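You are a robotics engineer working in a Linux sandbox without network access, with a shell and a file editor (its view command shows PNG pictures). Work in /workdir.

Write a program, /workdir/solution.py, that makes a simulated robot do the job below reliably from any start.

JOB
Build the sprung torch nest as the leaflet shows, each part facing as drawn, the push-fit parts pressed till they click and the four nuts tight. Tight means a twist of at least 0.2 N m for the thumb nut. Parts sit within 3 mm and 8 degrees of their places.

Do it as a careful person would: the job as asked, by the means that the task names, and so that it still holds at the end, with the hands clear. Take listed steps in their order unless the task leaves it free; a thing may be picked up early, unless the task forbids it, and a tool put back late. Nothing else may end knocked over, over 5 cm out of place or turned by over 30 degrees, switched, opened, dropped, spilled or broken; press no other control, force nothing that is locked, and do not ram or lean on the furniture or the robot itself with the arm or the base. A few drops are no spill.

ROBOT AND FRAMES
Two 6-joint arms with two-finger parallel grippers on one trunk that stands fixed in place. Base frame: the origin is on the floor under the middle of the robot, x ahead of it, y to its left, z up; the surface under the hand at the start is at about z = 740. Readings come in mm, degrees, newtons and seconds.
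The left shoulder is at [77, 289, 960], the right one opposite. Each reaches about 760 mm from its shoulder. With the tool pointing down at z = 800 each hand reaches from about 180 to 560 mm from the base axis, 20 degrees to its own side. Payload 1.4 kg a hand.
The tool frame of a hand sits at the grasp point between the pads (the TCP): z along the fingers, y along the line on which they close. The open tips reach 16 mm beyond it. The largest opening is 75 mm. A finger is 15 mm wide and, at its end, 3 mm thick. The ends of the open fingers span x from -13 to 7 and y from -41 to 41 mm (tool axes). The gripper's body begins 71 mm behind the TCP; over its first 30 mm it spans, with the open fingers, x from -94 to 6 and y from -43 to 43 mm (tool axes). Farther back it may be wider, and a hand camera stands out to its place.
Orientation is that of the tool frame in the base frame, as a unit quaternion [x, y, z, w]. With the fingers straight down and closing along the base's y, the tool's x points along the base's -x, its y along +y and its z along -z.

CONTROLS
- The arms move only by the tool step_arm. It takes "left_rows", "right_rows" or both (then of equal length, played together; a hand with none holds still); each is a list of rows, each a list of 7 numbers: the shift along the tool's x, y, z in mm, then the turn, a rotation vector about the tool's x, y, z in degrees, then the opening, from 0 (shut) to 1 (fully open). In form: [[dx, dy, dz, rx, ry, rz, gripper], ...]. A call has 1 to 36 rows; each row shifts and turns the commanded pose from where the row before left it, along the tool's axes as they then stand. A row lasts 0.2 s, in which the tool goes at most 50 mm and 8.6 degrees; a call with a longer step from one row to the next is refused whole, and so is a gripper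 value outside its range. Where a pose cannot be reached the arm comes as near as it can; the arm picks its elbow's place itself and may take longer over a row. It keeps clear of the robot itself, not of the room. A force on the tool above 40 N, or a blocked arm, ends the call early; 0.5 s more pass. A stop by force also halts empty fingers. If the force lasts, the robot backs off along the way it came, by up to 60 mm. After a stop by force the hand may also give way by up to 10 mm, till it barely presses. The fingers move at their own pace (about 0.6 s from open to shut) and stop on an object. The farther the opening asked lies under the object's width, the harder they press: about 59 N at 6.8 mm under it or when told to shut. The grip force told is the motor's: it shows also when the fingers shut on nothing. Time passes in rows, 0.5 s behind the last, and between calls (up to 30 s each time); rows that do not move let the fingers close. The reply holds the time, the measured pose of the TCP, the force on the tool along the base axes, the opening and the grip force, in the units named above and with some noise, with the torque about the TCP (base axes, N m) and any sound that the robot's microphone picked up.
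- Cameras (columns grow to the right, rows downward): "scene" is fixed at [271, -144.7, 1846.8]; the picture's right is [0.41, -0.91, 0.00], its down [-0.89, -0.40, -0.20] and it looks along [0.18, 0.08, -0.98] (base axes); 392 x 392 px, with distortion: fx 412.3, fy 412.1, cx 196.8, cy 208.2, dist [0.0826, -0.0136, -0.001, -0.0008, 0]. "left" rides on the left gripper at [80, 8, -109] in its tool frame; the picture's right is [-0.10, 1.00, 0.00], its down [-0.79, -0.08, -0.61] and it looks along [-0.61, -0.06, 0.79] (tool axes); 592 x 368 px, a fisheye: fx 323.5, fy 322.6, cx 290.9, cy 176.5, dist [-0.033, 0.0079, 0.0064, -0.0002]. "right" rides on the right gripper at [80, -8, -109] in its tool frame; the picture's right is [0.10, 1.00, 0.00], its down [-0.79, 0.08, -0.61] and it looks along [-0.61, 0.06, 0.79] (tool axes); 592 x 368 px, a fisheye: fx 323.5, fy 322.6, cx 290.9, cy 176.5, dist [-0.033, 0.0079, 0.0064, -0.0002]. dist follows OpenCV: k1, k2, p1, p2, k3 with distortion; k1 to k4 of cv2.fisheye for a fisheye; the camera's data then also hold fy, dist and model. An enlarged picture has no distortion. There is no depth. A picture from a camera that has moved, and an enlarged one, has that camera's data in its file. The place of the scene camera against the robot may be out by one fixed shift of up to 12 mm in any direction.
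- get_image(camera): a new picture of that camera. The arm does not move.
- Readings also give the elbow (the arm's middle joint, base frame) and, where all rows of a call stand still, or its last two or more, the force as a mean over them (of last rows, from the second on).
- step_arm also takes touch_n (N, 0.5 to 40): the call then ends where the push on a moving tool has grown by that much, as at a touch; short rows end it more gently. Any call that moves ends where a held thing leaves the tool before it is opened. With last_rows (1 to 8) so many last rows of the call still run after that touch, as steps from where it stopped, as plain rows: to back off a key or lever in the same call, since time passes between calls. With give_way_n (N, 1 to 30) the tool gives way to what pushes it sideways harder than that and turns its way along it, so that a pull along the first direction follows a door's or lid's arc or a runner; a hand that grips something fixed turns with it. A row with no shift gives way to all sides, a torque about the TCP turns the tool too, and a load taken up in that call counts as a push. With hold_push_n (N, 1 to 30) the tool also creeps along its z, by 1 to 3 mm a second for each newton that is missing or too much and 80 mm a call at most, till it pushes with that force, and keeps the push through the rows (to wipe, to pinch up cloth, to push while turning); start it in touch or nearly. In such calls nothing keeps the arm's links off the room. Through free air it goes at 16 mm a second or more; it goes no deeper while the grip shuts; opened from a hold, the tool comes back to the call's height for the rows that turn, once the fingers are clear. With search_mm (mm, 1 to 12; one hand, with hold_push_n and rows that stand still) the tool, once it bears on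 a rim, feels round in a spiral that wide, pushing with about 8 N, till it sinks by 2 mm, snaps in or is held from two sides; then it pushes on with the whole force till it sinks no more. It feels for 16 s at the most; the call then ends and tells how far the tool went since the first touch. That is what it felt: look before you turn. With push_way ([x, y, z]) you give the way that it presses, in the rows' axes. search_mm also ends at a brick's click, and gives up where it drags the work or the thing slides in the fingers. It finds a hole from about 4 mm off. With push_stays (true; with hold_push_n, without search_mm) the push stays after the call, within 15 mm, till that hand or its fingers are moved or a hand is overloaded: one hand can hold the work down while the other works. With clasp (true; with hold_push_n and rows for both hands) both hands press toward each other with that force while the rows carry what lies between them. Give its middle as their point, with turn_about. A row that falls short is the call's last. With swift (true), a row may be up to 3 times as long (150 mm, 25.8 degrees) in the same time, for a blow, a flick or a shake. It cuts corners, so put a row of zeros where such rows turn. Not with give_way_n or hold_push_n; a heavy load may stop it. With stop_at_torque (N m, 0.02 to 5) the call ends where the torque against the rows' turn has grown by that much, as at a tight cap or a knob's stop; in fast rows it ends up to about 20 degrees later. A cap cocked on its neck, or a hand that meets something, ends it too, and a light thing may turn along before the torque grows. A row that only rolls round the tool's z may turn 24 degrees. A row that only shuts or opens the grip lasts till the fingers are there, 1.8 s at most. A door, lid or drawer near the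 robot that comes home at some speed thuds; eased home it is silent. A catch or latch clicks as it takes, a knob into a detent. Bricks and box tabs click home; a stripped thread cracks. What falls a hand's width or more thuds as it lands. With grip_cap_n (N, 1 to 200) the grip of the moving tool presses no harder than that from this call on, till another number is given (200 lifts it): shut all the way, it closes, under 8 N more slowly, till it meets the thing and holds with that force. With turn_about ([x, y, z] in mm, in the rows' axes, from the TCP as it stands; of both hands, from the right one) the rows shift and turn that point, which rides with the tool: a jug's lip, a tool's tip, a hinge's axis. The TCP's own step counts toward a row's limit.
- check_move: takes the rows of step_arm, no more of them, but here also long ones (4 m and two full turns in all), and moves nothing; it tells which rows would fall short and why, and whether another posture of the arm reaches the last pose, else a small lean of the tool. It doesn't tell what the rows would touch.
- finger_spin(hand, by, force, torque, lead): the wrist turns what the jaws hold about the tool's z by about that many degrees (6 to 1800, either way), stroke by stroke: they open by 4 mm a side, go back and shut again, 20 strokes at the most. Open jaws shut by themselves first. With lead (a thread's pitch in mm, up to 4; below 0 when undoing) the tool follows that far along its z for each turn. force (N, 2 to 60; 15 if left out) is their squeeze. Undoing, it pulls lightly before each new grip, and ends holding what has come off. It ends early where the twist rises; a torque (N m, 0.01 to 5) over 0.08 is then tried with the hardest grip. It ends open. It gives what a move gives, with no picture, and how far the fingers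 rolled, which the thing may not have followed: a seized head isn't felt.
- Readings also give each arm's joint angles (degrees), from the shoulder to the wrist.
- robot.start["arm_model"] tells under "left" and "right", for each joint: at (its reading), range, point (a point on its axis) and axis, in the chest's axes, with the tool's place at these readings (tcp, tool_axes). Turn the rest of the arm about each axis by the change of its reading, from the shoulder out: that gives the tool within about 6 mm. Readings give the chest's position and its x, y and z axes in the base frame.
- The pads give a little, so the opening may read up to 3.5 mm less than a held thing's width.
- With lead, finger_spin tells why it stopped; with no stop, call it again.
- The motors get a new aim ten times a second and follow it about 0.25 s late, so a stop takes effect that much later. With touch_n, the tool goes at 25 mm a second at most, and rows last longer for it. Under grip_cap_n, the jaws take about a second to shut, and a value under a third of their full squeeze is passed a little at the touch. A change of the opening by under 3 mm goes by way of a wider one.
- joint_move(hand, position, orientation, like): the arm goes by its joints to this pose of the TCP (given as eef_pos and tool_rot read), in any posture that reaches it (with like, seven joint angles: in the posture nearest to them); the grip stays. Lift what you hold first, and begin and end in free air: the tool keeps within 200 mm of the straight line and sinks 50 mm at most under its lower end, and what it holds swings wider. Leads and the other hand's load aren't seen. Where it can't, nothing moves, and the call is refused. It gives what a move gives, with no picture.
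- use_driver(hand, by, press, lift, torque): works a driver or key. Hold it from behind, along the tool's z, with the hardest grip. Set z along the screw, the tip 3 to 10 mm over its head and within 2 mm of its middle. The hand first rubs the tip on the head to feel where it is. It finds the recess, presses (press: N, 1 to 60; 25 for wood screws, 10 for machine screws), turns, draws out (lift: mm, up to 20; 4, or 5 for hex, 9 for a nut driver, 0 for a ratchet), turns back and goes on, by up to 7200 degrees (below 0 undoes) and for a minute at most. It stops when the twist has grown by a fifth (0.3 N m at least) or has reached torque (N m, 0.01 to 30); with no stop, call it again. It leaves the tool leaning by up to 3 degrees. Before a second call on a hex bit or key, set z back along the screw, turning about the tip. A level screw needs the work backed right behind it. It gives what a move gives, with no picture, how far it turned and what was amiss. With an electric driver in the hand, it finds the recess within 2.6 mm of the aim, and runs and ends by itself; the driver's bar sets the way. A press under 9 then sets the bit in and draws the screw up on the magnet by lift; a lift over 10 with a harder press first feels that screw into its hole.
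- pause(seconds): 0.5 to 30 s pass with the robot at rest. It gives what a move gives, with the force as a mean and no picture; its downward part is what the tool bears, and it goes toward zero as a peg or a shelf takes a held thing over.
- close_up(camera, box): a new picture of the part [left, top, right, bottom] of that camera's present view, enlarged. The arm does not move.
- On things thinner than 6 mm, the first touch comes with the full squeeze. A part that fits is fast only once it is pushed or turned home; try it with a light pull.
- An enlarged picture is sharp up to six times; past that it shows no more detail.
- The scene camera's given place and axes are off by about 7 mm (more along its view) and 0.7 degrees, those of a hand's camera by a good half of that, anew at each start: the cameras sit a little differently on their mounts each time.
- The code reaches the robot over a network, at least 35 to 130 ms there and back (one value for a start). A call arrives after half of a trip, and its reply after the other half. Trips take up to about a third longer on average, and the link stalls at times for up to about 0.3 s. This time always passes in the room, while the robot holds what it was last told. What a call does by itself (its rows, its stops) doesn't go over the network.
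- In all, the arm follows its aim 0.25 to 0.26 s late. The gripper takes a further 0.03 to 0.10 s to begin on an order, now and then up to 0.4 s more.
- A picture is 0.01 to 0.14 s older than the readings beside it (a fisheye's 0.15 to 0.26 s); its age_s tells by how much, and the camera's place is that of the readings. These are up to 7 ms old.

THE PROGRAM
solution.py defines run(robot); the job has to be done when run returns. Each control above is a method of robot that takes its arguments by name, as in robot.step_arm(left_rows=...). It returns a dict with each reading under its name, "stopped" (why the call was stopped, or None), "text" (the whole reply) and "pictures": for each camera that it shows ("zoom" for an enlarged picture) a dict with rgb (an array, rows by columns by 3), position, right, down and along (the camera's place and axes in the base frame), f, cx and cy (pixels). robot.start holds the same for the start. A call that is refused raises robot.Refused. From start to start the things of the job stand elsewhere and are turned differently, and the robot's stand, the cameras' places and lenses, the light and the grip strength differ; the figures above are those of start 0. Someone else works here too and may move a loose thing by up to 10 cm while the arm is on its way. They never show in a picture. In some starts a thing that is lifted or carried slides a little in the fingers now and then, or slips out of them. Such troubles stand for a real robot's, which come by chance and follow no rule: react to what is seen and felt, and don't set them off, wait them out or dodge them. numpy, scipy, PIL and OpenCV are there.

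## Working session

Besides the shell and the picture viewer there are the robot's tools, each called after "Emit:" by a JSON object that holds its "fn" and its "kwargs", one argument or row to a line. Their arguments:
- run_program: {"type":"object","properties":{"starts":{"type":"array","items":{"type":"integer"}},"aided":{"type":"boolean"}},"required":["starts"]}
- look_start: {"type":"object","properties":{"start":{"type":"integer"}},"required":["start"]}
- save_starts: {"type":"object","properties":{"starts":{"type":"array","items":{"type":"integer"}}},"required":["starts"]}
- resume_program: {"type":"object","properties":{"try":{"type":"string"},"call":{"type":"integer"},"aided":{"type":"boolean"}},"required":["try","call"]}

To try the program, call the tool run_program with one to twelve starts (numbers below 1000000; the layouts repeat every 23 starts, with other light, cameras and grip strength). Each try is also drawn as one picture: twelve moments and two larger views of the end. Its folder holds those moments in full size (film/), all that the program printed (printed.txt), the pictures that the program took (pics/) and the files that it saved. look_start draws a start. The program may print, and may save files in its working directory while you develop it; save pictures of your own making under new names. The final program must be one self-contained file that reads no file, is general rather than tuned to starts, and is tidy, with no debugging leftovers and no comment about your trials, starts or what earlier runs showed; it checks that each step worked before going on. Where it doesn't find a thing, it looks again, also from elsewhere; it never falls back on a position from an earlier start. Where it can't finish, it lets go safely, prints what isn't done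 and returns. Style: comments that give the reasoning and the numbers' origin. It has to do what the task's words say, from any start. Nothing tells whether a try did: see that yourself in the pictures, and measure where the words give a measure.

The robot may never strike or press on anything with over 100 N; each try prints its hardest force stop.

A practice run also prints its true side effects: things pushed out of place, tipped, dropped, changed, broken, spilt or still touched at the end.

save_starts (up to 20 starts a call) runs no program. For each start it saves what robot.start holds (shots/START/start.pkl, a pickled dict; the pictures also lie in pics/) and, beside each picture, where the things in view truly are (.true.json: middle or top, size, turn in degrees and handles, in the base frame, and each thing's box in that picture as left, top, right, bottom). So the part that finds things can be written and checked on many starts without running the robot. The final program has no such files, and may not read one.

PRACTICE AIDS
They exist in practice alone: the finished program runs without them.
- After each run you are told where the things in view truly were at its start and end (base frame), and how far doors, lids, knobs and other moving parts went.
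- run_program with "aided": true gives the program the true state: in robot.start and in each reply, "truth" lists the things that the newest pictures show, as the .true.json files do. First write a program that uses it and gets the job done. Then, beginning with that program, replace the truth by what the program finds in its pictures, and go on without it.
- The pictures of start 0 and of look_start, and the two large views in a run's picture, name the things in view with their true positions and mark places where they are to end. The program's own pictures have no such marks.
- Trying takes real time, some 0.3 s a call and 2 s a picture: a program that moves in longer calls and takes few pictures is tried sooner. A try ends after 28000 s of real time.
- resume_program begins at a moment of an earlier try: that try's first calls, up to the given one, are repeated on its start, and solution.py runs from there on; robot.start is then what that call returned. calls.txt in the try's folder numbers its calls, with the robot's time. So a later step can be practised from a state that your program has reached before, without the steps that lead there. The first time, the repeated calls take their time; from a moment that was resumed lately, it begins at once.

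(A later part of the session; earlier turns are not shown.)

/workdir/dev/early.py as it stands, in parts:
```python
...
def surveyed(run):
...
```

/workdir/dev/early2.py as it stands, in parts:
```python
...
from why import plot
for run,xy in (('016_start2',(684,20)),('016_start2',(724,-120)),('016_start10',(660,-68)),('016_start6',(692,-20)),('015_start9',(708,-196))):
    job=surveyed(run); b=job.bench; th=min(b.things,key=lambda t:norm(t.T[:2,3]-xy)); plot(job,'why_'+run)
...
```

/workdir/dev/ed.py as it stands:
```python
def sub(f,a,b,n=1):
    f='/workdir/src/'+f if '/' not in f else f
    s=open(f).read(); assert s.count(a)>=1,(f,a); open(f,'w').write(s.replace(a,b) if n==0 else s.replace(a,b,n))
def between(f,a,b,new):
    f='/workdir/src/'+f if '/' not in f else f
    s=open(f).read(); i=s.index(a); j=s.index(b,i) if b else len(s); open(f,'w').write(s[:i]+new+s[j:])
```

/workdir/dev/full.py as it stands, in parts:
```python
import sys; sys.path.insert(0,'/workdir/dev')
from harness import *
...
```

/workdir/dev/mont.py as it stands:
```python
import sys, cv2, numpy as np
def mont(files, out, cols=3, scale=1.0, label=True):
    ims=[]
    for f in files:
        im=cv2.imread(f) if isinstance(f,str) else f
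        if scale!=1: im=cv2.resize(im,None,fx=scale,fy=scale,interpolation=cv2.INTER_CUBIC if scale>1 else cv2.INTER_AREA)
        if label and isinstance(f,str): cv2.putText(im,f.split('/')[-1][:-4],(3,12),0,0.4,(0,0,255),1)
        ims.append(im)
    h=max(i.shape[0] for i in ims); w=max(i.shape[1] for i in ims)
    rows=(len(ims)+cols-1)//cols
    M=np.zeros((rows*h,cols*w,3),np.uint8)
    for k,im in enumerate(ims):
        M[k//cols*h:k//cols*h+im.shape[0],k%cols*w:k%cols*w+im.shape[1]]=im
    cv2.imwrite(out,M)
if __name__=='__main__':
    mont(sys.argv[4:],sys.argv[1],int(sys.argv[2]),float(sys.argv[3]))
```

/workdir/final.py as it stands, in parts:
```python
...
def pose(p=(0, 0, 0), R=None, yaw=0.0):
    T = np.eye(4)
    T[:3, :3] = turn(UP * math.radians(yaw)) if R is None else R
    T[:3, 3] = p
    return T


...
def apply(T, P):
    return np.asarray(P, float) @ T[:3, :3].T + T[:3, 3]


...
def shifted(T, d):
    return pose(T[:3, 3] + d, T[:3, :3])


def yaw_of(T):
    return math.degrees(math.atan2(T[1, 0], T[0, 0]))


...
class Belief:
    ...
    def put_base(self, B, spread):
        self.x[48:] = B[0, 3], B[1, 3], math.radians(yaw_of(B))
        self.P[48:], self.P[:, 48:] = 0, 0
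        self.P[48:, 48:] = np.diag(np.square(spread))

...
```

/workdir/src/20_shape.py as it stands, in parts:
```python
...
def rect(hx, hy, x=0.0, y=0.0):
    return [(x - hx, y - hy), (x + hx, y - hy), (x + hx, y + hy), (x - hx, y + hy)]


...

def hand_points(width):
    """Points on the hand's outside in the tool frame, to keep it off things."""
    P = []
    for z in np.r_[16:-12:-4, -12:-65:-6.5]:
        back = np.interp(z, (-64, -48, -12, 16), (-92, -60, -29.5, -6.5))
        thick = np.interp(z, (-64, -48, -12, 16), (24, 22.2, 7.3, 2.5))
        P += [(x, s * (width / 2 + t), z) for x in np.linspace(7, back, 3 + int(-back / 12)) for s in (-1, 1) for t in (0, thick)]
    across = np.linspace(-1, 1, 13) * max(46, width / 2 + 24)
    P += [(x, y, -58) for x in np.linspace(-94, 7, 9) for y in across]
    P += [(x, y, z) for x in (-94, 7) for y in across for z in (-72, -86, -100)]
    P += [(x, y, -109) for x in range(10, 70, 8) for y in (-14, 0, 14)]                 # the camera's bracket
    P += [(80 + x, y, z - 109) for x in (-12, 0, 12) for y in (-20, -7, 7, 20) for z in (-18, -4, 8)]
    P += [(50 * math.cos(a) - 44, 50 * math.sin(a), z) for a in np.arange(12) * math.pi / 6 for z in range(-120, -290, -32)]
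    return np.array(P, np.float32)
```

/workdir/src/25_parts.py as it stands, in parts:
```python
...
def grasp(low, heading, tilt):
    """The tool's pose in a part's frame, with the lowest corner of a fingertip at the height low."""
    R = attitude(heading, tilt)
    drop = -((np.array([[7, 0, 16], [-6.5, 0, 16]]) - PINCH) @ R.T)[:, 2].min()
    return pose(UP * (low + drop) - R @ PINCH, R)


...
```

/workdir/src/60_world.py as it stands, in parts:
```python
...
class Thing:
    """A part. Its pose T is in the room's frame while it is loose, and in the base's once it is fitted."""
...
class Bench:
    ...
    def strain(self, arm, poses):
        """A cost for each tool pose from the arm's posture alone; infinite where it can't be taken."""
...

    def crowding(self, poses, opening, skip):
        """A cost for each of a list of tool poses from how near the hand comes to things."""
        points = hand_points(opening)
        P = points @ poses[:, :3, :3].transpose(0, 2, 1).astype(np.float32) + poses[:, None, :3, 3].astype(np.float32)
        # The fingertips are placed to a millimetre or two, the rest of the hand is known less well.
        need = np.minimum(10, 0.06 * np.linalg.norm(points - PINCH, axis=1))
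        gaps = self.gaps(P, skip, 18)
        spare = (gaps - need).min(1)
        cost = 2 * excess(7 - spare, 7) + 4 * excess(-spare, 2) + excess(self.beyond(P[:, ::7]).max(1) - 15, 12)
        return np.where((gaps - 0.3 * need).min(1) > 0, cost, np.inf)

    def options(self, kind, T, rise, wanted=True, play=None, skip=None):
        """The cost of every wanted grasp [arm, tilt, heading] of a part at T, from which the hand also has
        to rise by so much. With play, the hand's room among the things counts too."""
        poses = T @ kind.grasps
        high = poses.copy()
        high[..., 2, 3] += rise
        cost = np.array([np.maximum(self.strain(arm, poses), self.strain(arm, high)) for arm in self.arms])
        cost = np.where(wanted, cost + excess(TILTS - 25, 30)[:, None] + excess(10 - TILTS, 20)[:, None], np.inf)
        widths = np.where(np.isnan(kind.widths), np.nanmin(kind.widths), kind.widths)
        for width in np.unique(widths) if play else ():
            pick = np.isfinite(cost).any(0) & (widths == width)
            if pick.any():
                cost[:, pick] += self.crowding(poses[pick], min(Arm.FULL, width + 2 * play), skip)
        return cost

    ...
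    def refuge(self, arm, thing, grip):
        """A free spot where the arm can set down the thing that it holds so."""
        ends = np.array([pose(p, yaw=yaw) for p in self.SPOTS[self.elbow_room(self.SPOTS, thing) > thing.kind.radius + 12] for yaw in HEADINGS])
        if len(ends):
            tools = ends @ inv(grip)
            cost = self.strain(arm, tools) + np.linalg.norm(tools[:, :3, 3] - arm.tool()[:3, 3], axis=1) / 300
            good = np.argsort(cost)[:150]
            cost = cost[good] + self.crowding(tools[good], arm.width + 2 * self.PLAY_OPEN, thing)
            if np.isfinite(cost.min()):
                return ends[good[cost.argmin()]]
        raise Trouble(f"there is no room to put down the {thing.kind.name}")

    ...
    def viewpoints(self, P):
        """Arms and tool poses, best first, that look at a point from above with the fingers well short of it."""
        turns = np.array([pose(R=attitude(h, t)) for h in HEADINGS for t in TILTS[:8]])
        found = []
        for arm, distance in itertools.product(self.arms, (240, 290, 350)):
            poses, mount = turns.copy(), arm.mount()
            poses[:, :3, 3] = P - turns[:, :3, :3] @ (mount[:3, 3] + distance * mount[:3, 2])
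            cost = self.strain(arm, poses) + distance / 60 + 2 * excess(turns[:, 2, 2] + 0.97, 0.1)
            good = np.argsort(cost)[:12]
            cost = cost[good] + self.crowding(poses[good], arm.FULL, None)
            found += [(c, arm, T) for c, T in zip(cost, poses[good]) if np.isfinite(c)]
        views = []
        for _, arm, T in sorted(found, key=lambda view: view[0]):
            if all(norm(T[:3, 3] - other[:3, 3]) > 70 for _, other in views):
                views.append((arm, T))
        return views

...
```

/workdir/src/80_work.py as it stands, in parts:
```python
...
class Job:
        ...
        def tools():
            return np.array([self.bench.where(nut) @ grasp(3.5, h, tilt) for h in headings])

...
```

View /workdir/v/f.png

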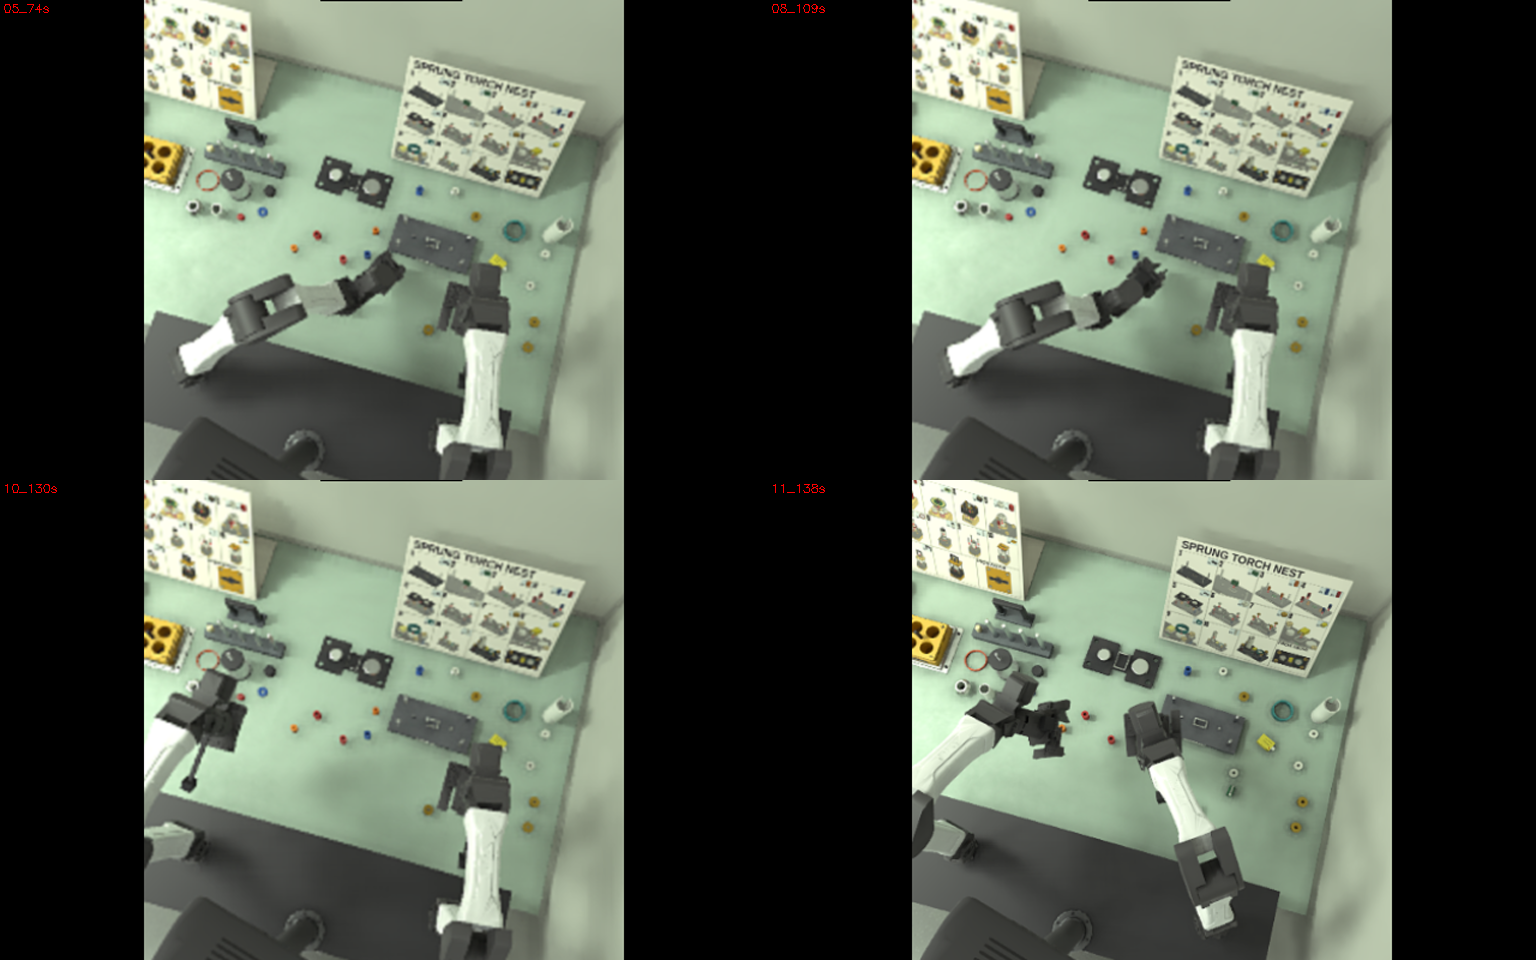

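```bash
cd /workdir; cp -r src src_bak3; cat > /tmp/e.py <<'E'
import sys; sys.path.insert(0,'/workdir/dev')
from ed import *
between('20_shape.py','def hand_points(width):',None,'''def hand_points(width, side):
    """Points on the hand's outside in the tool frame, to keep it off things."""
    P = []
    for z in np.r_[16:-12:-4, -12:-65:-6.5]:
        back = np.interp(z, (-64, -48, -12, 16), (-92, -60, -29.5, -6.5))
        thick = np.interp(z, (-64, -48, -12, 16), (24, 22.2, 7.3, 2.5))
        P += [(x, s * (width / 2 + t), z) for x in np.linspace(7, back, 3 + int(-back / 12)) for s in (-1, 1)
              for t in np.linspace(0, thick, 2 + int(thick / 10))]
    across = np.linspace(-43, 43, 13)                       # the body, as the task gives it
    P += [(x, y, -71) for x in np.linspace(-94, 6, 9) for y in across]
    P += [(x, y, z) for x in (-94, 6) for y in across for z in (-81, -91, -101)]
    P += [(50 * math.cos(a) - 44, 50 * math.sin(a), z) for a in np.arange(12) * math.pi / 6 for z in range(-120, -290, -32)]
    # The camera is a box of 20 by 20 by 24 mm behind its lens, on a thin strut.
    y = 8 if side == "left" else -8
    P += [(80 + 0.79 * up + 0.61 * back, y + aside, 0.61 * up - 0.79 * back - 109) for up in (-10, 0, 10) for aside in (-11, 0, 11) for back in (0, 12, 24)]
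    P += [(x, y + aside, -113) for x in range(6, 80, 8) for aside in (-6, 6)]
    return np.array(P, np.float32)
''')
f='60_world.py'
sub(f,'''    def crowding(self, poses, opening, skip):
        """A cost for each of a list of tool poses from how near the hand comes to things."""
        points = hand_points(opening)''','''    def crowding(self, arm, poses, opening, skip):
        """A cost for each of a list of tool poses from how near the hand comes to things."""
        points = hand_points(opening, arm.side)''')
sub(f,'''        for width in np.unique(widths) if play else ():
            pick = np.isfinite(cost).any(0) & (widths == width)
            if pick.any():
                cost[:, pick] += self.crowding(poses[pick], min(Arm.FULL, width + 2 * play), skip)
''','''        for (arm, own), width in itertools.product(zip(self.arms, cost), np.unique(widths) if play else ()):
            pick = np.isfinite(own) & (widths == width)
            if pick.any():
                own[pick] += self.crowding(arm, poses[pick], min(arm.FULL, width + 2 * play), skip)
''')
sub(f,'self.crowding(tools[good]','self.crowding(arm, tools[good]')
sub(f,'self.crowding(poses[good]','self.crowding(arm, poses[good]')
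sub(f,'points = hand_points(opening)\n        if held','points = hand_points(opening, arm.side)\n        if held')
E
python3 /tmp/e.py; cat > dev/early4.py <<'E'
from early import *
import core,copy
job=surveyed('016_start2'); b=job.bench; rng=np.random.default_rng(1)
b.fence=ConvexHull(np.array(rect(400,450,400,0))).equations.astype(np.float32)
T2=np.array([30,35,38,41,44,47,50,52,54,56,58]); H2=np.arange(-70,71,5)
def best(th,low,tilts,heads,play=6):
    G=th.T@np.array([grasp(low,h-yaw_of(th.T),t) for t in tilts for h in heads]); out=np.inf
    for arm in b.arms:
        c=np.maximum(b.strain(arm,G),b.strain(arm,np.array([shifted(g,UP*22) for g in G]))); ok=np.isfinite(c)
        if ok.any(): out=min(out,(c[ok]+b.crowding(arm,G[ok],26+2*play,th)).min())
    return out
R_=[]
for i in range(120):
    B=pose((rng.uniform(520,600),rng.uniform(-160,-50),TABLE),yaw=rng.uniform(-98,-82)); job.belief.put_base(B,(1,1,.01))
    T=B@pose((rng.uniform(-130,130),rng.uniform(85,165),0))
    if T[0,3]>728: continue
    th=Thing(NUT,pose(T[:3,3])); b.things[:]=[th]
    r=[best(th,6,TILTS,HEADINGS),best(th,6,T2,H2),best(th,9,T2,H2),best(th,18,T2,H2)]
    if r[0]>12:
        cs=[]
        for a in range(0,360,45):
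            job.belief.put_base(shifted(B,42*np.array([math.cos(math.radians(a)),math.sin(math.radians(a)),0])),(1,1,.01)); cs.append(best(th,6,TILTS,HEADINGS))
        r.append(min(cs)); print(T[:2,3],apply(inv(B),T[:3,3])[:2],np.array(r),45*np.argmin(cs))
    else: r.append(r[0])
    R_.append(r)
R_=np.array(R_); print(len(R_),'inf',(~np.isfinite(R_)).mean(0),'>12',(R_>12).mean(0))
E
cd dev; time python3 early4.py
```

```text
[721.83   0.09] [-62.37 152.19] [ inf  inf  inf 6.24  inf] 0
[704.49  -1.86] [-91.54 150.57] [45.83  4.96  3.44  1.34 45.83] 0
[718.29 -46.89] [-74.96 151.5 ] [inf inf inf inf inf] 0
[ 724.86 -131.4 ] [ 34.36 149.82] [40.68 39.56 16.71  3.01  1.83] 135
[685.33 -24.97] [-35.1  120.87] [42.38 10.9   5.06  1.6   1.91] 0
[697.99 -19.24] [-77.69 164.06] [46.03  6.09  4.54  1.56  5.25] 180
[ 720.58 -132.07] [ 27.34 153.9 ] [42.29  5.61  5.32  3.38  1.52] 90
[708.2  -31.04] [-74.58 147.29] [  inf   inf   inf   inf 46.77] 180
[723.6  -97.76] [ 54.45 142.86] [21.18  4.11  2.61  1.21  1.93] 135
[716.81 -42.26] [-32.13 121.51] [  inf   inf   inf 40.86   inf] 0
[707.39   3.59] [-124.84  108.1 ] [45.88  5.11  3.58  1.37 45.88] 180
[ 714.05 -120.76] [-49.15 127.56] [42.46 27.66 11.21  1.98 38.32] 0
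[694.85 -71.82] [-22.44 139.95] [19.95 19.14 10.68  1.46  2.59] 90
[714.05 -70.42] [  1.04 159.42] [44.69 44.69 23.42  5.62  4.89] 45
109 inf [0.04 0.04 0.04 0.02 0.03] >12 [0.13 0.08 0.06 0.03 0.06]
real	0m50.190s
user	1m7.197s
sys	0m1.107s
```

```bash
cd /workdir; awk -F'[[ ]' '$2>=777 && $2<=800' runs/039_start0/out.txt | cut -c1-170; ls runs/039_start0/dbg | awk -F_ '$1>=777 && $1<=800' | tr '\n' ' '; echo; ls runs/039_start0/dbg | awk -F_ '$1>=856 && $1<=900' | tr '\n' ' ';  ls runs/039_start1/dbg | awk -F_ '$1>=597 && $1<=620' | tr '\n' ' '
```

```text
[777 1479s r2716 c145] sight 0.72 [ 0.   1.1  0.3  0.1 -0.5 -0.1]
[777 1479s r2716 c145]   surprise 7 [ 0.  0. -0.  0. -0. -0.]
[777 1479s r2717 c146] examine thumb nut 0.9 [-0.3  0.3 -0.1 -0.1 -0.1  0. ]
[777 1479s r2718 c146] leg thumb nut right last (673,-288) h-30 t45 q[ 6 64 50 24 26 25] (650,-111) h24 t45 q[17 55 53 25 -5 -7]
[779 1485s r2724 c147] locate thumb nut [0.9  0.9  0.91] [ 2.9  -4.45  1.81] z 1.8 yaw 0 lean 0.2
[781 1490s r2728 c147]   at grasp [ 2.9  0.4 -1.9 -0.3 -0.   0.2] [-2.78  2.03 -0.67]
[783 1494s r2732 c147]   at grasp [-0.3  0.5 -1.7 -0.3 -0.2  0.4] [-0.58  0.96  1.43]
[784 1495s r2733 c147]   width 23.7 26.0
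[787 1499s r2743 c147] in hand thumb nut 0.9 [-0.8  0.4  0.2 -0.   1.5  0. ]
[787 1499s r2743 c148] sight 0.65 [-1.5 -0.4  0.8  0.   0.5  0.5]
[787 1499s r2743 c148]   surprise 7 [-0.1 -0.2  0.1  0.   0.1  0.1]
[787 1499s r2743 c148]   seen [-1.5  1.4 18.1  0.1  1.2 -0.7] clear 12.1 []
[787 1499s r2743 c148]   peck
[791 1510s r2777 c148] in hand thumb nut 0.92 [-0.  -0.  -0.  -0.   0.2 -0. ]
[791 1510s r2777 c149] sight 0.68 [-0.4  0.1 -2.3  0.4  0.  -0. ]
[791 1510s r2777 c149]   surprise 12 [-0.   0.  -0.1  0.1  0.   0. ]
[791 1510s r2777 c149]   seen [ 5.  -1.   2.   0.1  1.1 -0.6] clear -4.0 []
[792 1513s r2788 c149]   down [ 4.7 -2.4  3.8 -0.5 -0.9 -0.1] [3.9, 1.9, 2.5] []
[792 1513s r2788 c149]   SEATED thumb nut [ 4.7 -2.4  3.8 -0.5 -0.9 -0.1] []
[797 1516s r2798 c151] sight 0.82 [ 1.1 -0.1  1.5  0.5 -0.1 -0.1]
[797 1516s r2798 c151]   surprise 12 [ 0.   0.  -0.   0.1 -0.  -0. ]
[797 1516s r2799 c151] examine thumb nut 0.12 [-0.2  0.1  0.  -0.5 -0.1 -0. ]
0777_examine.jpg 0777_examine.pkl 0777_sight.jpg 0777_sight.pkl 0777_sightz.jpg 0779_locate.jpg 0779_locate.pkl 0787_hand.jpg 0787_hand.pkl 0787_sight.jpg 0787_sight.pkl 0787_sightz.jpg 0791_hand.jpg 0791_hand.pkl 0791_sight.jpg 0791_sight.pkl 0791_sightz.jpg 0797_examine.jpg 0797_examine.pkl 0797_sight.jpg 0797_sight.pkl 0797_sightz.jpg 
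0858_locate.jpg 0858_locate.pkl 0866_hand.jpg 0866_hand.pkl 0866_sight.jpg 0866_sight.pkl 0866_sightz.jpg 0870_hand.jpg 0870_hand.pkl 0870_sight.jpg 0870_sight.pkl 0870_sightz.jpg 0874_hand.jpg 0874_hand.pkl 0874_sight.jpg 0874_sight.pkl 0874_sightz.jpg 0878_hand.jpg 0878_hand.pkl 0878_sight.jpg 0878_sight.pkl 0878_sightz.jpg 0882_hand.jpg 0882_hand.pkl 0882_sight.jpg 0882_sight.pkl 0882_sightz.jpg 0886_hand.jpg 0886_hand.pkl 0886_sight.jpg 0886_sight.pkl 0886_sightz.jpg 0889_hand.jpg 0889_hand.pkl 0889_sight.jpg 0889_sight.pkl 0889_sightz.jpg 0893_hand.jpg 0893_hand.pkl 0893_sight.jpg 0893_sight.pkl 0893_sightz.jpg 0899_examine.jpg 0899_examine.pkl 0899_sight.jpg 0899_sight.pkl 0899_sightz.jpg 0597_examine.jpg 0597_examine.pkl 0597_sight.jpg 0597_sight.pkl 0597_sightz.jpg 0599_locate.jpg 0599_locate.pkl 0607_hand.jpg 0607_hand.pkl 0607_sight.jpg 0607_sight.pkl 0607_sightz.jpg 0611_hand.jpg 0611_hand.pkl 0611_sight.jpg 0611_sight.pkl 0611_sightz.jpg 0617_examine.jpg 0617_examine.pkl 0617_sight.jpg 0617_sight.pkl 0617_sightz.jpg 
```

```bash
cd /workdir/runs; python3 ../dev/mont.py ../v/n.png 4 1.0 039_start0/dbg/{0787_hand,0791_hand,0791_sightz,0797_examine,0874_hand,0886_hand,0893_hand,0899_examine}.jpg 039_start1/dbg/{0607_hand,0611_hand,0611_sightz,0617_examine}.jpg; python3 -c "
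from PIL import Image; print(Image.open('../v/n.png').size)"
```

```text
(2368, 1776)
```

View /workdir/v/n.png

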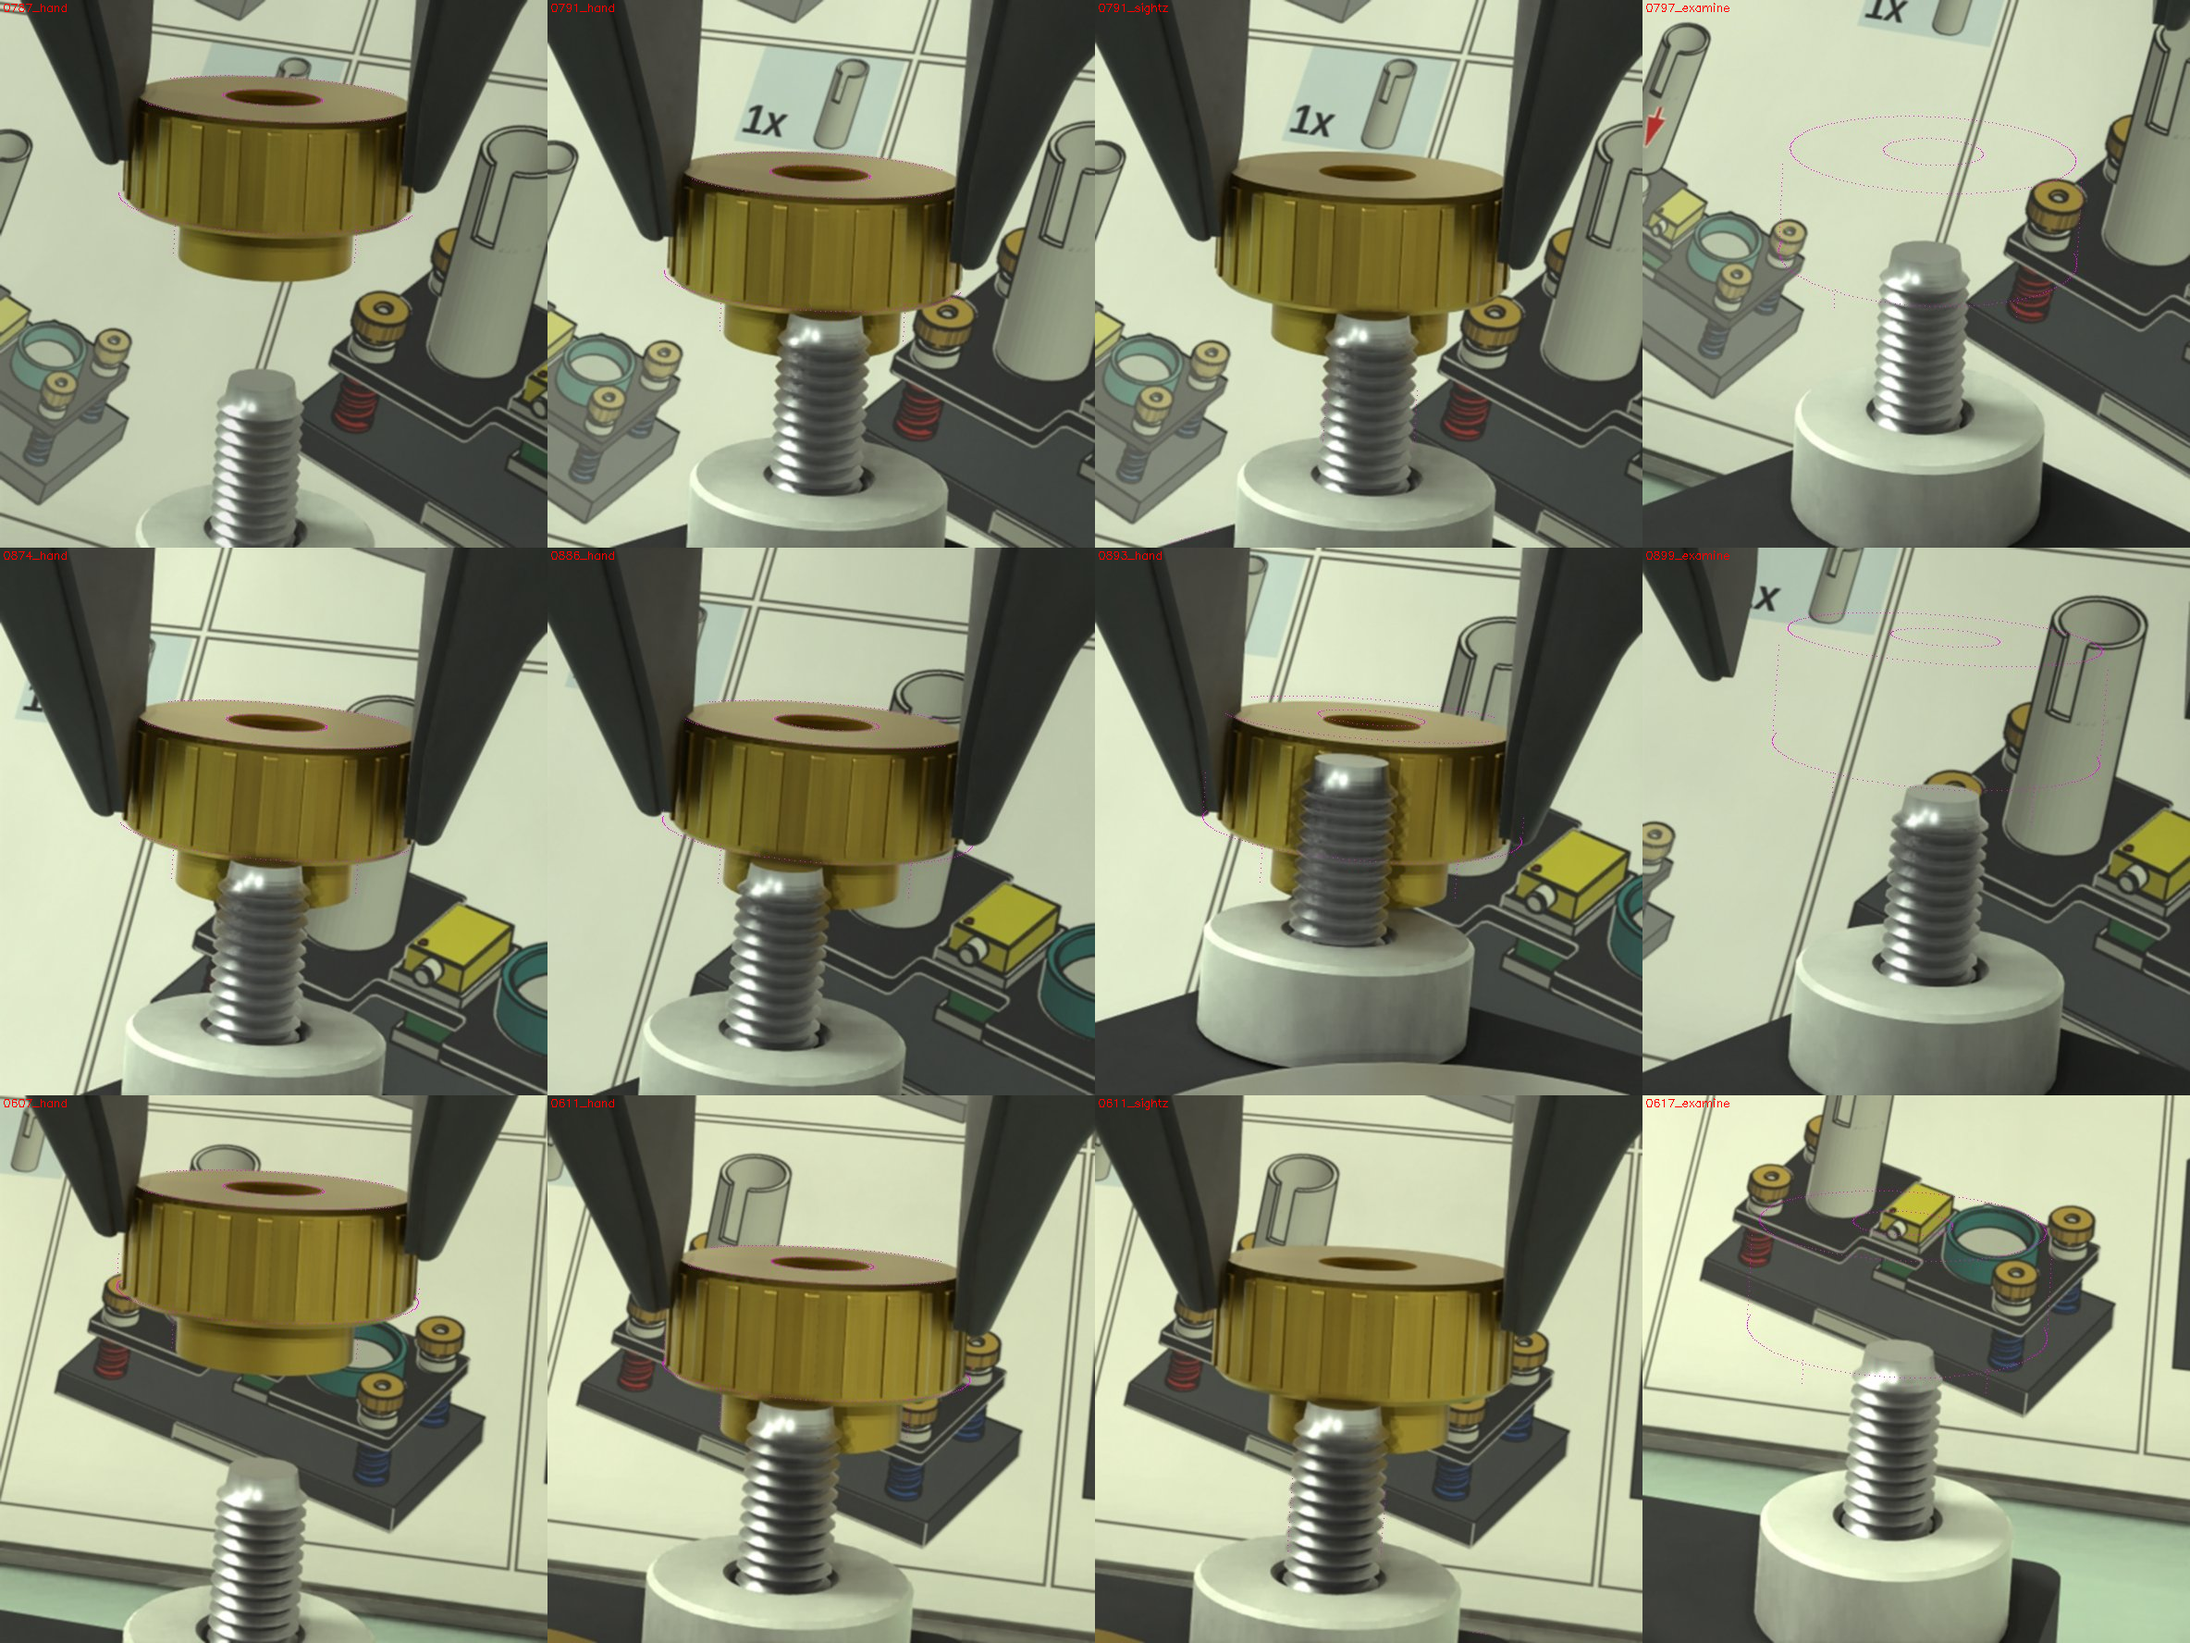

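```bash
cd /workdir/runs; cat ../src/30_view.py | sed -n 60,162p; ls 039_start0/dbg | grep sight.jpg | awk -F_ '$1>=640 && $1<=700' | tr '\n' ' '; python3 ../dev/mont.py ../v/n.png 2 1.6 039_start0/dbg/{0787_sight,0791_sight}.jpg 039_start1/dbg/0611_sight.jpg $(ls 039_start0/dbg/*_sight.jpg | awk -F'[/_]' '$4>=640 && $4<=700' | tail -1)
```

```text
            Y = apply(T, skin)
            Y = Y[unit(Y)[:, 2] > 0.05]
            if len(Y) > 2:
                cv2.fillConvexPoly(mask, cv2.convexHull(np.round(self.pixel(Y)).astype(np.int32)), 1)
        return cv2.dilate(mask, np.ones((2 * grow + 1,) * 2, np.uint8)) > 0

    def trace(self, shape, T, cover=(), most=500):
        """The visible edge points of a shape at pose T: points, pixels, inward normals, tones, weights.
        cover lists the (shape, pose) of things that may stand in front; they get 1.5 mm of margin."""
        eye = inv(T)[:3, 3]
        E = shape.outline(eye)
        Y = apply(T, E[:, :3])
        keep = (Y[:, 2] > 20) & self.inside(self.pixel(Y), 3)
        E = E[keep][::max(1, keep.sum() // (2 * most))]
        E = E[~shape.hides(eye, E[:, :3])]
        for other, To in cover:
            E = E[~other.hides(inv(To)[:3, 3], apply(inv(To) @ T, E[:, :3]), 1.5)]
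        u = self.pixel(apply(T, E[:, :3]))
        along = self.pixel(apply(T, E[:, :3] + 0.1 * E[:, 3:6])) - u
        n = unit(along)[:, ::-1] * [1, -1]
        n *= np.where(((self.pixel(apply(T, E[:, :3] + 0.1 * E[:, 6:9])) - u) * n).sum(1) < 0, -1, 1)[:, None]
        # An edge seen end on crowds its points together: they count by the length that shows.
        length = np.linalg.norm(along, axis=1)
        weight = E[:, 10] * np.minimum(1, length / max(np.median(length), 1e-9)) if len(E) else length
        return E[:, :3], u, n, E[:, 9], weight

    def contrast(self, u, n, tone, steps):
        """Strength of an edge at each of these steps along each normal, in grey levels a pixel."""
        at = u[:, None] + steps[:, None] * n[:, None]
        slope = (self.sample(self.tint, at + 0.75 * n[:, None]) - self.sample(self.tint, at - 0.75 * n[:, None])) / 1.5
        return np.linalg.norm(slope, axis=-1) * (slope[..., 0] * tone[:, None] >= 0)


class Fit:
    """A fitted pose in the camera's frame, the share of the edges that were found where it puts
    them, and the information matrix of a nudge in the shape's own frame."""

    def __init__(self, T, share=0.0, info=None):
        self.T, self.share, self.info = T, share, np.zeros((6, 6)) if info is None else info


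def refine(views, shape, T, slack, cover=(), reach=4.0, prior=None):
    """Moves a shape till its edges lie on those of the pictures, all from one camera place.
    slack: expected error of the prior pose, three mm and three degrees in the shape's frame.
    reach: how far from the edges T may be, in pixels of the bare camera."""
    prior = T if prior is None else prior
    hold = np.diag(1 / np.r_[slack[:3], np.radians(slack[3:])] ** 2)
    fit = Fit(T)
    for far in [reach * k for k in (1, 0.7, 0.45, 0.3, 0.2) if reach * k > 1] + [1.0, 0.7, 0.7]:
        rows = []
        for view in views:
            P, u, n, tone, weight = view.trace(shape, T, cover)
            if len(P) < 8:
                continue
            zoom = view.focal[0] / View.BARE
            span = max(2.0, far * zoom)
            steps = np.arange(-span - 0.5, span + 0.6, 0.5)
            g = view.contrast(u, n, tone, steps)
            # The strongest peak wins, with a leaning to near ones; a parabola gives its exact place.
            peak = (g[:, 1:-1] >= g[:, :-2]) & (g[:, 1:-1] > g[:, 2:])
            vote = np.sqrt(g[:, 1:-1]) * peak * np.exp(-0.7 * (steps[1:-1] / span) ** 2)
            k, i = vote.argmax(1) + 1, np.arange(len(g))
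            lo, mid, hi = g[i, k - 1], g[i, k], g[i, k + 1]
            s = steps[k] + 0.25 * (lo - hi) / np.minimum(lo - 2 * mid + hi, -1e-6)
            seen = np.clip((mid - 1.5) / 4, 0, 1) * (vote.max(1) > 0)      # grain reaches about 1.5
            Y = apply(T, P)
            pull = np.stack([((view.pixel(Y + 0.01 * T[:3, a]) - u) * n).sum(1) / 0.01 for a in range(3)], 1)
            # Points of one picture err together, so a whole picture counts as some 40 of them.
            sigma = 0.25 + 0.09 * zoom
            rows.append((np.c_[pull, np.cross(P, pull)] / sigma, s * (seen > 0) / sigma, seen, weight,
                         weight * min(1, 40 / weight.sum()), np.full(len(s), max(1.2, 0.3 * span / sigma))))
        if not rows:
            return Fit(T)
        A, r, seen, weight, count, scale = (np.concatenate(c) for c in zip(*rows))
        off, x = six(inv(prior) @ T), np.zeros(6)
        for _ in range(4):
            w = count * seen / (1 + ((r - A @ x) / scale) ** 2) ** 2
            info = A.T @ (A * w[:, None])
            x = np.linalg.solve(info + hold, A.T @ (w * r) - hold @ off)
        T = T @ nudge(x)
        fit = Fit(T, float((weight * np.minimum(1, 2 * seen) * (np.abs(r - A @ x) < 2.2)).sum() / weight.sum()), info)
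    return fit


def slide(view, shape, T, span, cover=(), best=1, scored=False, steps=28):
    """Finds a shape up to span pixels from where T puts it: its outline is slid over the picture.
    Gives the best few poses, each T swung about the camera."""
    _, u, n, tone, weight = view.trace(shape, T, cover, 5 * steps)
    if len(u) < 8:
        return [(T, 0.0) if scored else T]
    step = max(1.0, span / steps)
    soft = cv2.GaussianBlur(view.tint, (0, 0), 0.6 * step)
    grid = np.arange(-span, span + 0.1, step)
    d = np.stack(np.meshgrid(grid, grid), -1)
    at = u + d[:, :, None]
    slope = view.sample(soft, at + step * n) - view.sample(soft, at - step * n)
    g = np.linalg.norm(slope, axis=-1) * (slope[..., 0] * tone >= 0)
    score = ((g / (g + 15)) * view.inside(at) * weight).sum(-1).astype(np.float32)
    tops = np.argwhere(score >= cv2.dilate(score, np.ones((5, 5))))
    tops = sorted(tops, key=lambda k: -score[tuple(k)])[:best]
    mid = view.ray(u.mean(0))
    poses = [pose(R=turn(np.cross(mid, view.ray(u.mean(0) + d[tuple(k)])))) @ T for k in tops]
    return [(S, score[tuple(k)] / weight.sum()) for S, k in zip(poses, tops)] if scored else poses
0653_sight.jpg 0676_sight.jpg 0699_sight.jpg 
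```

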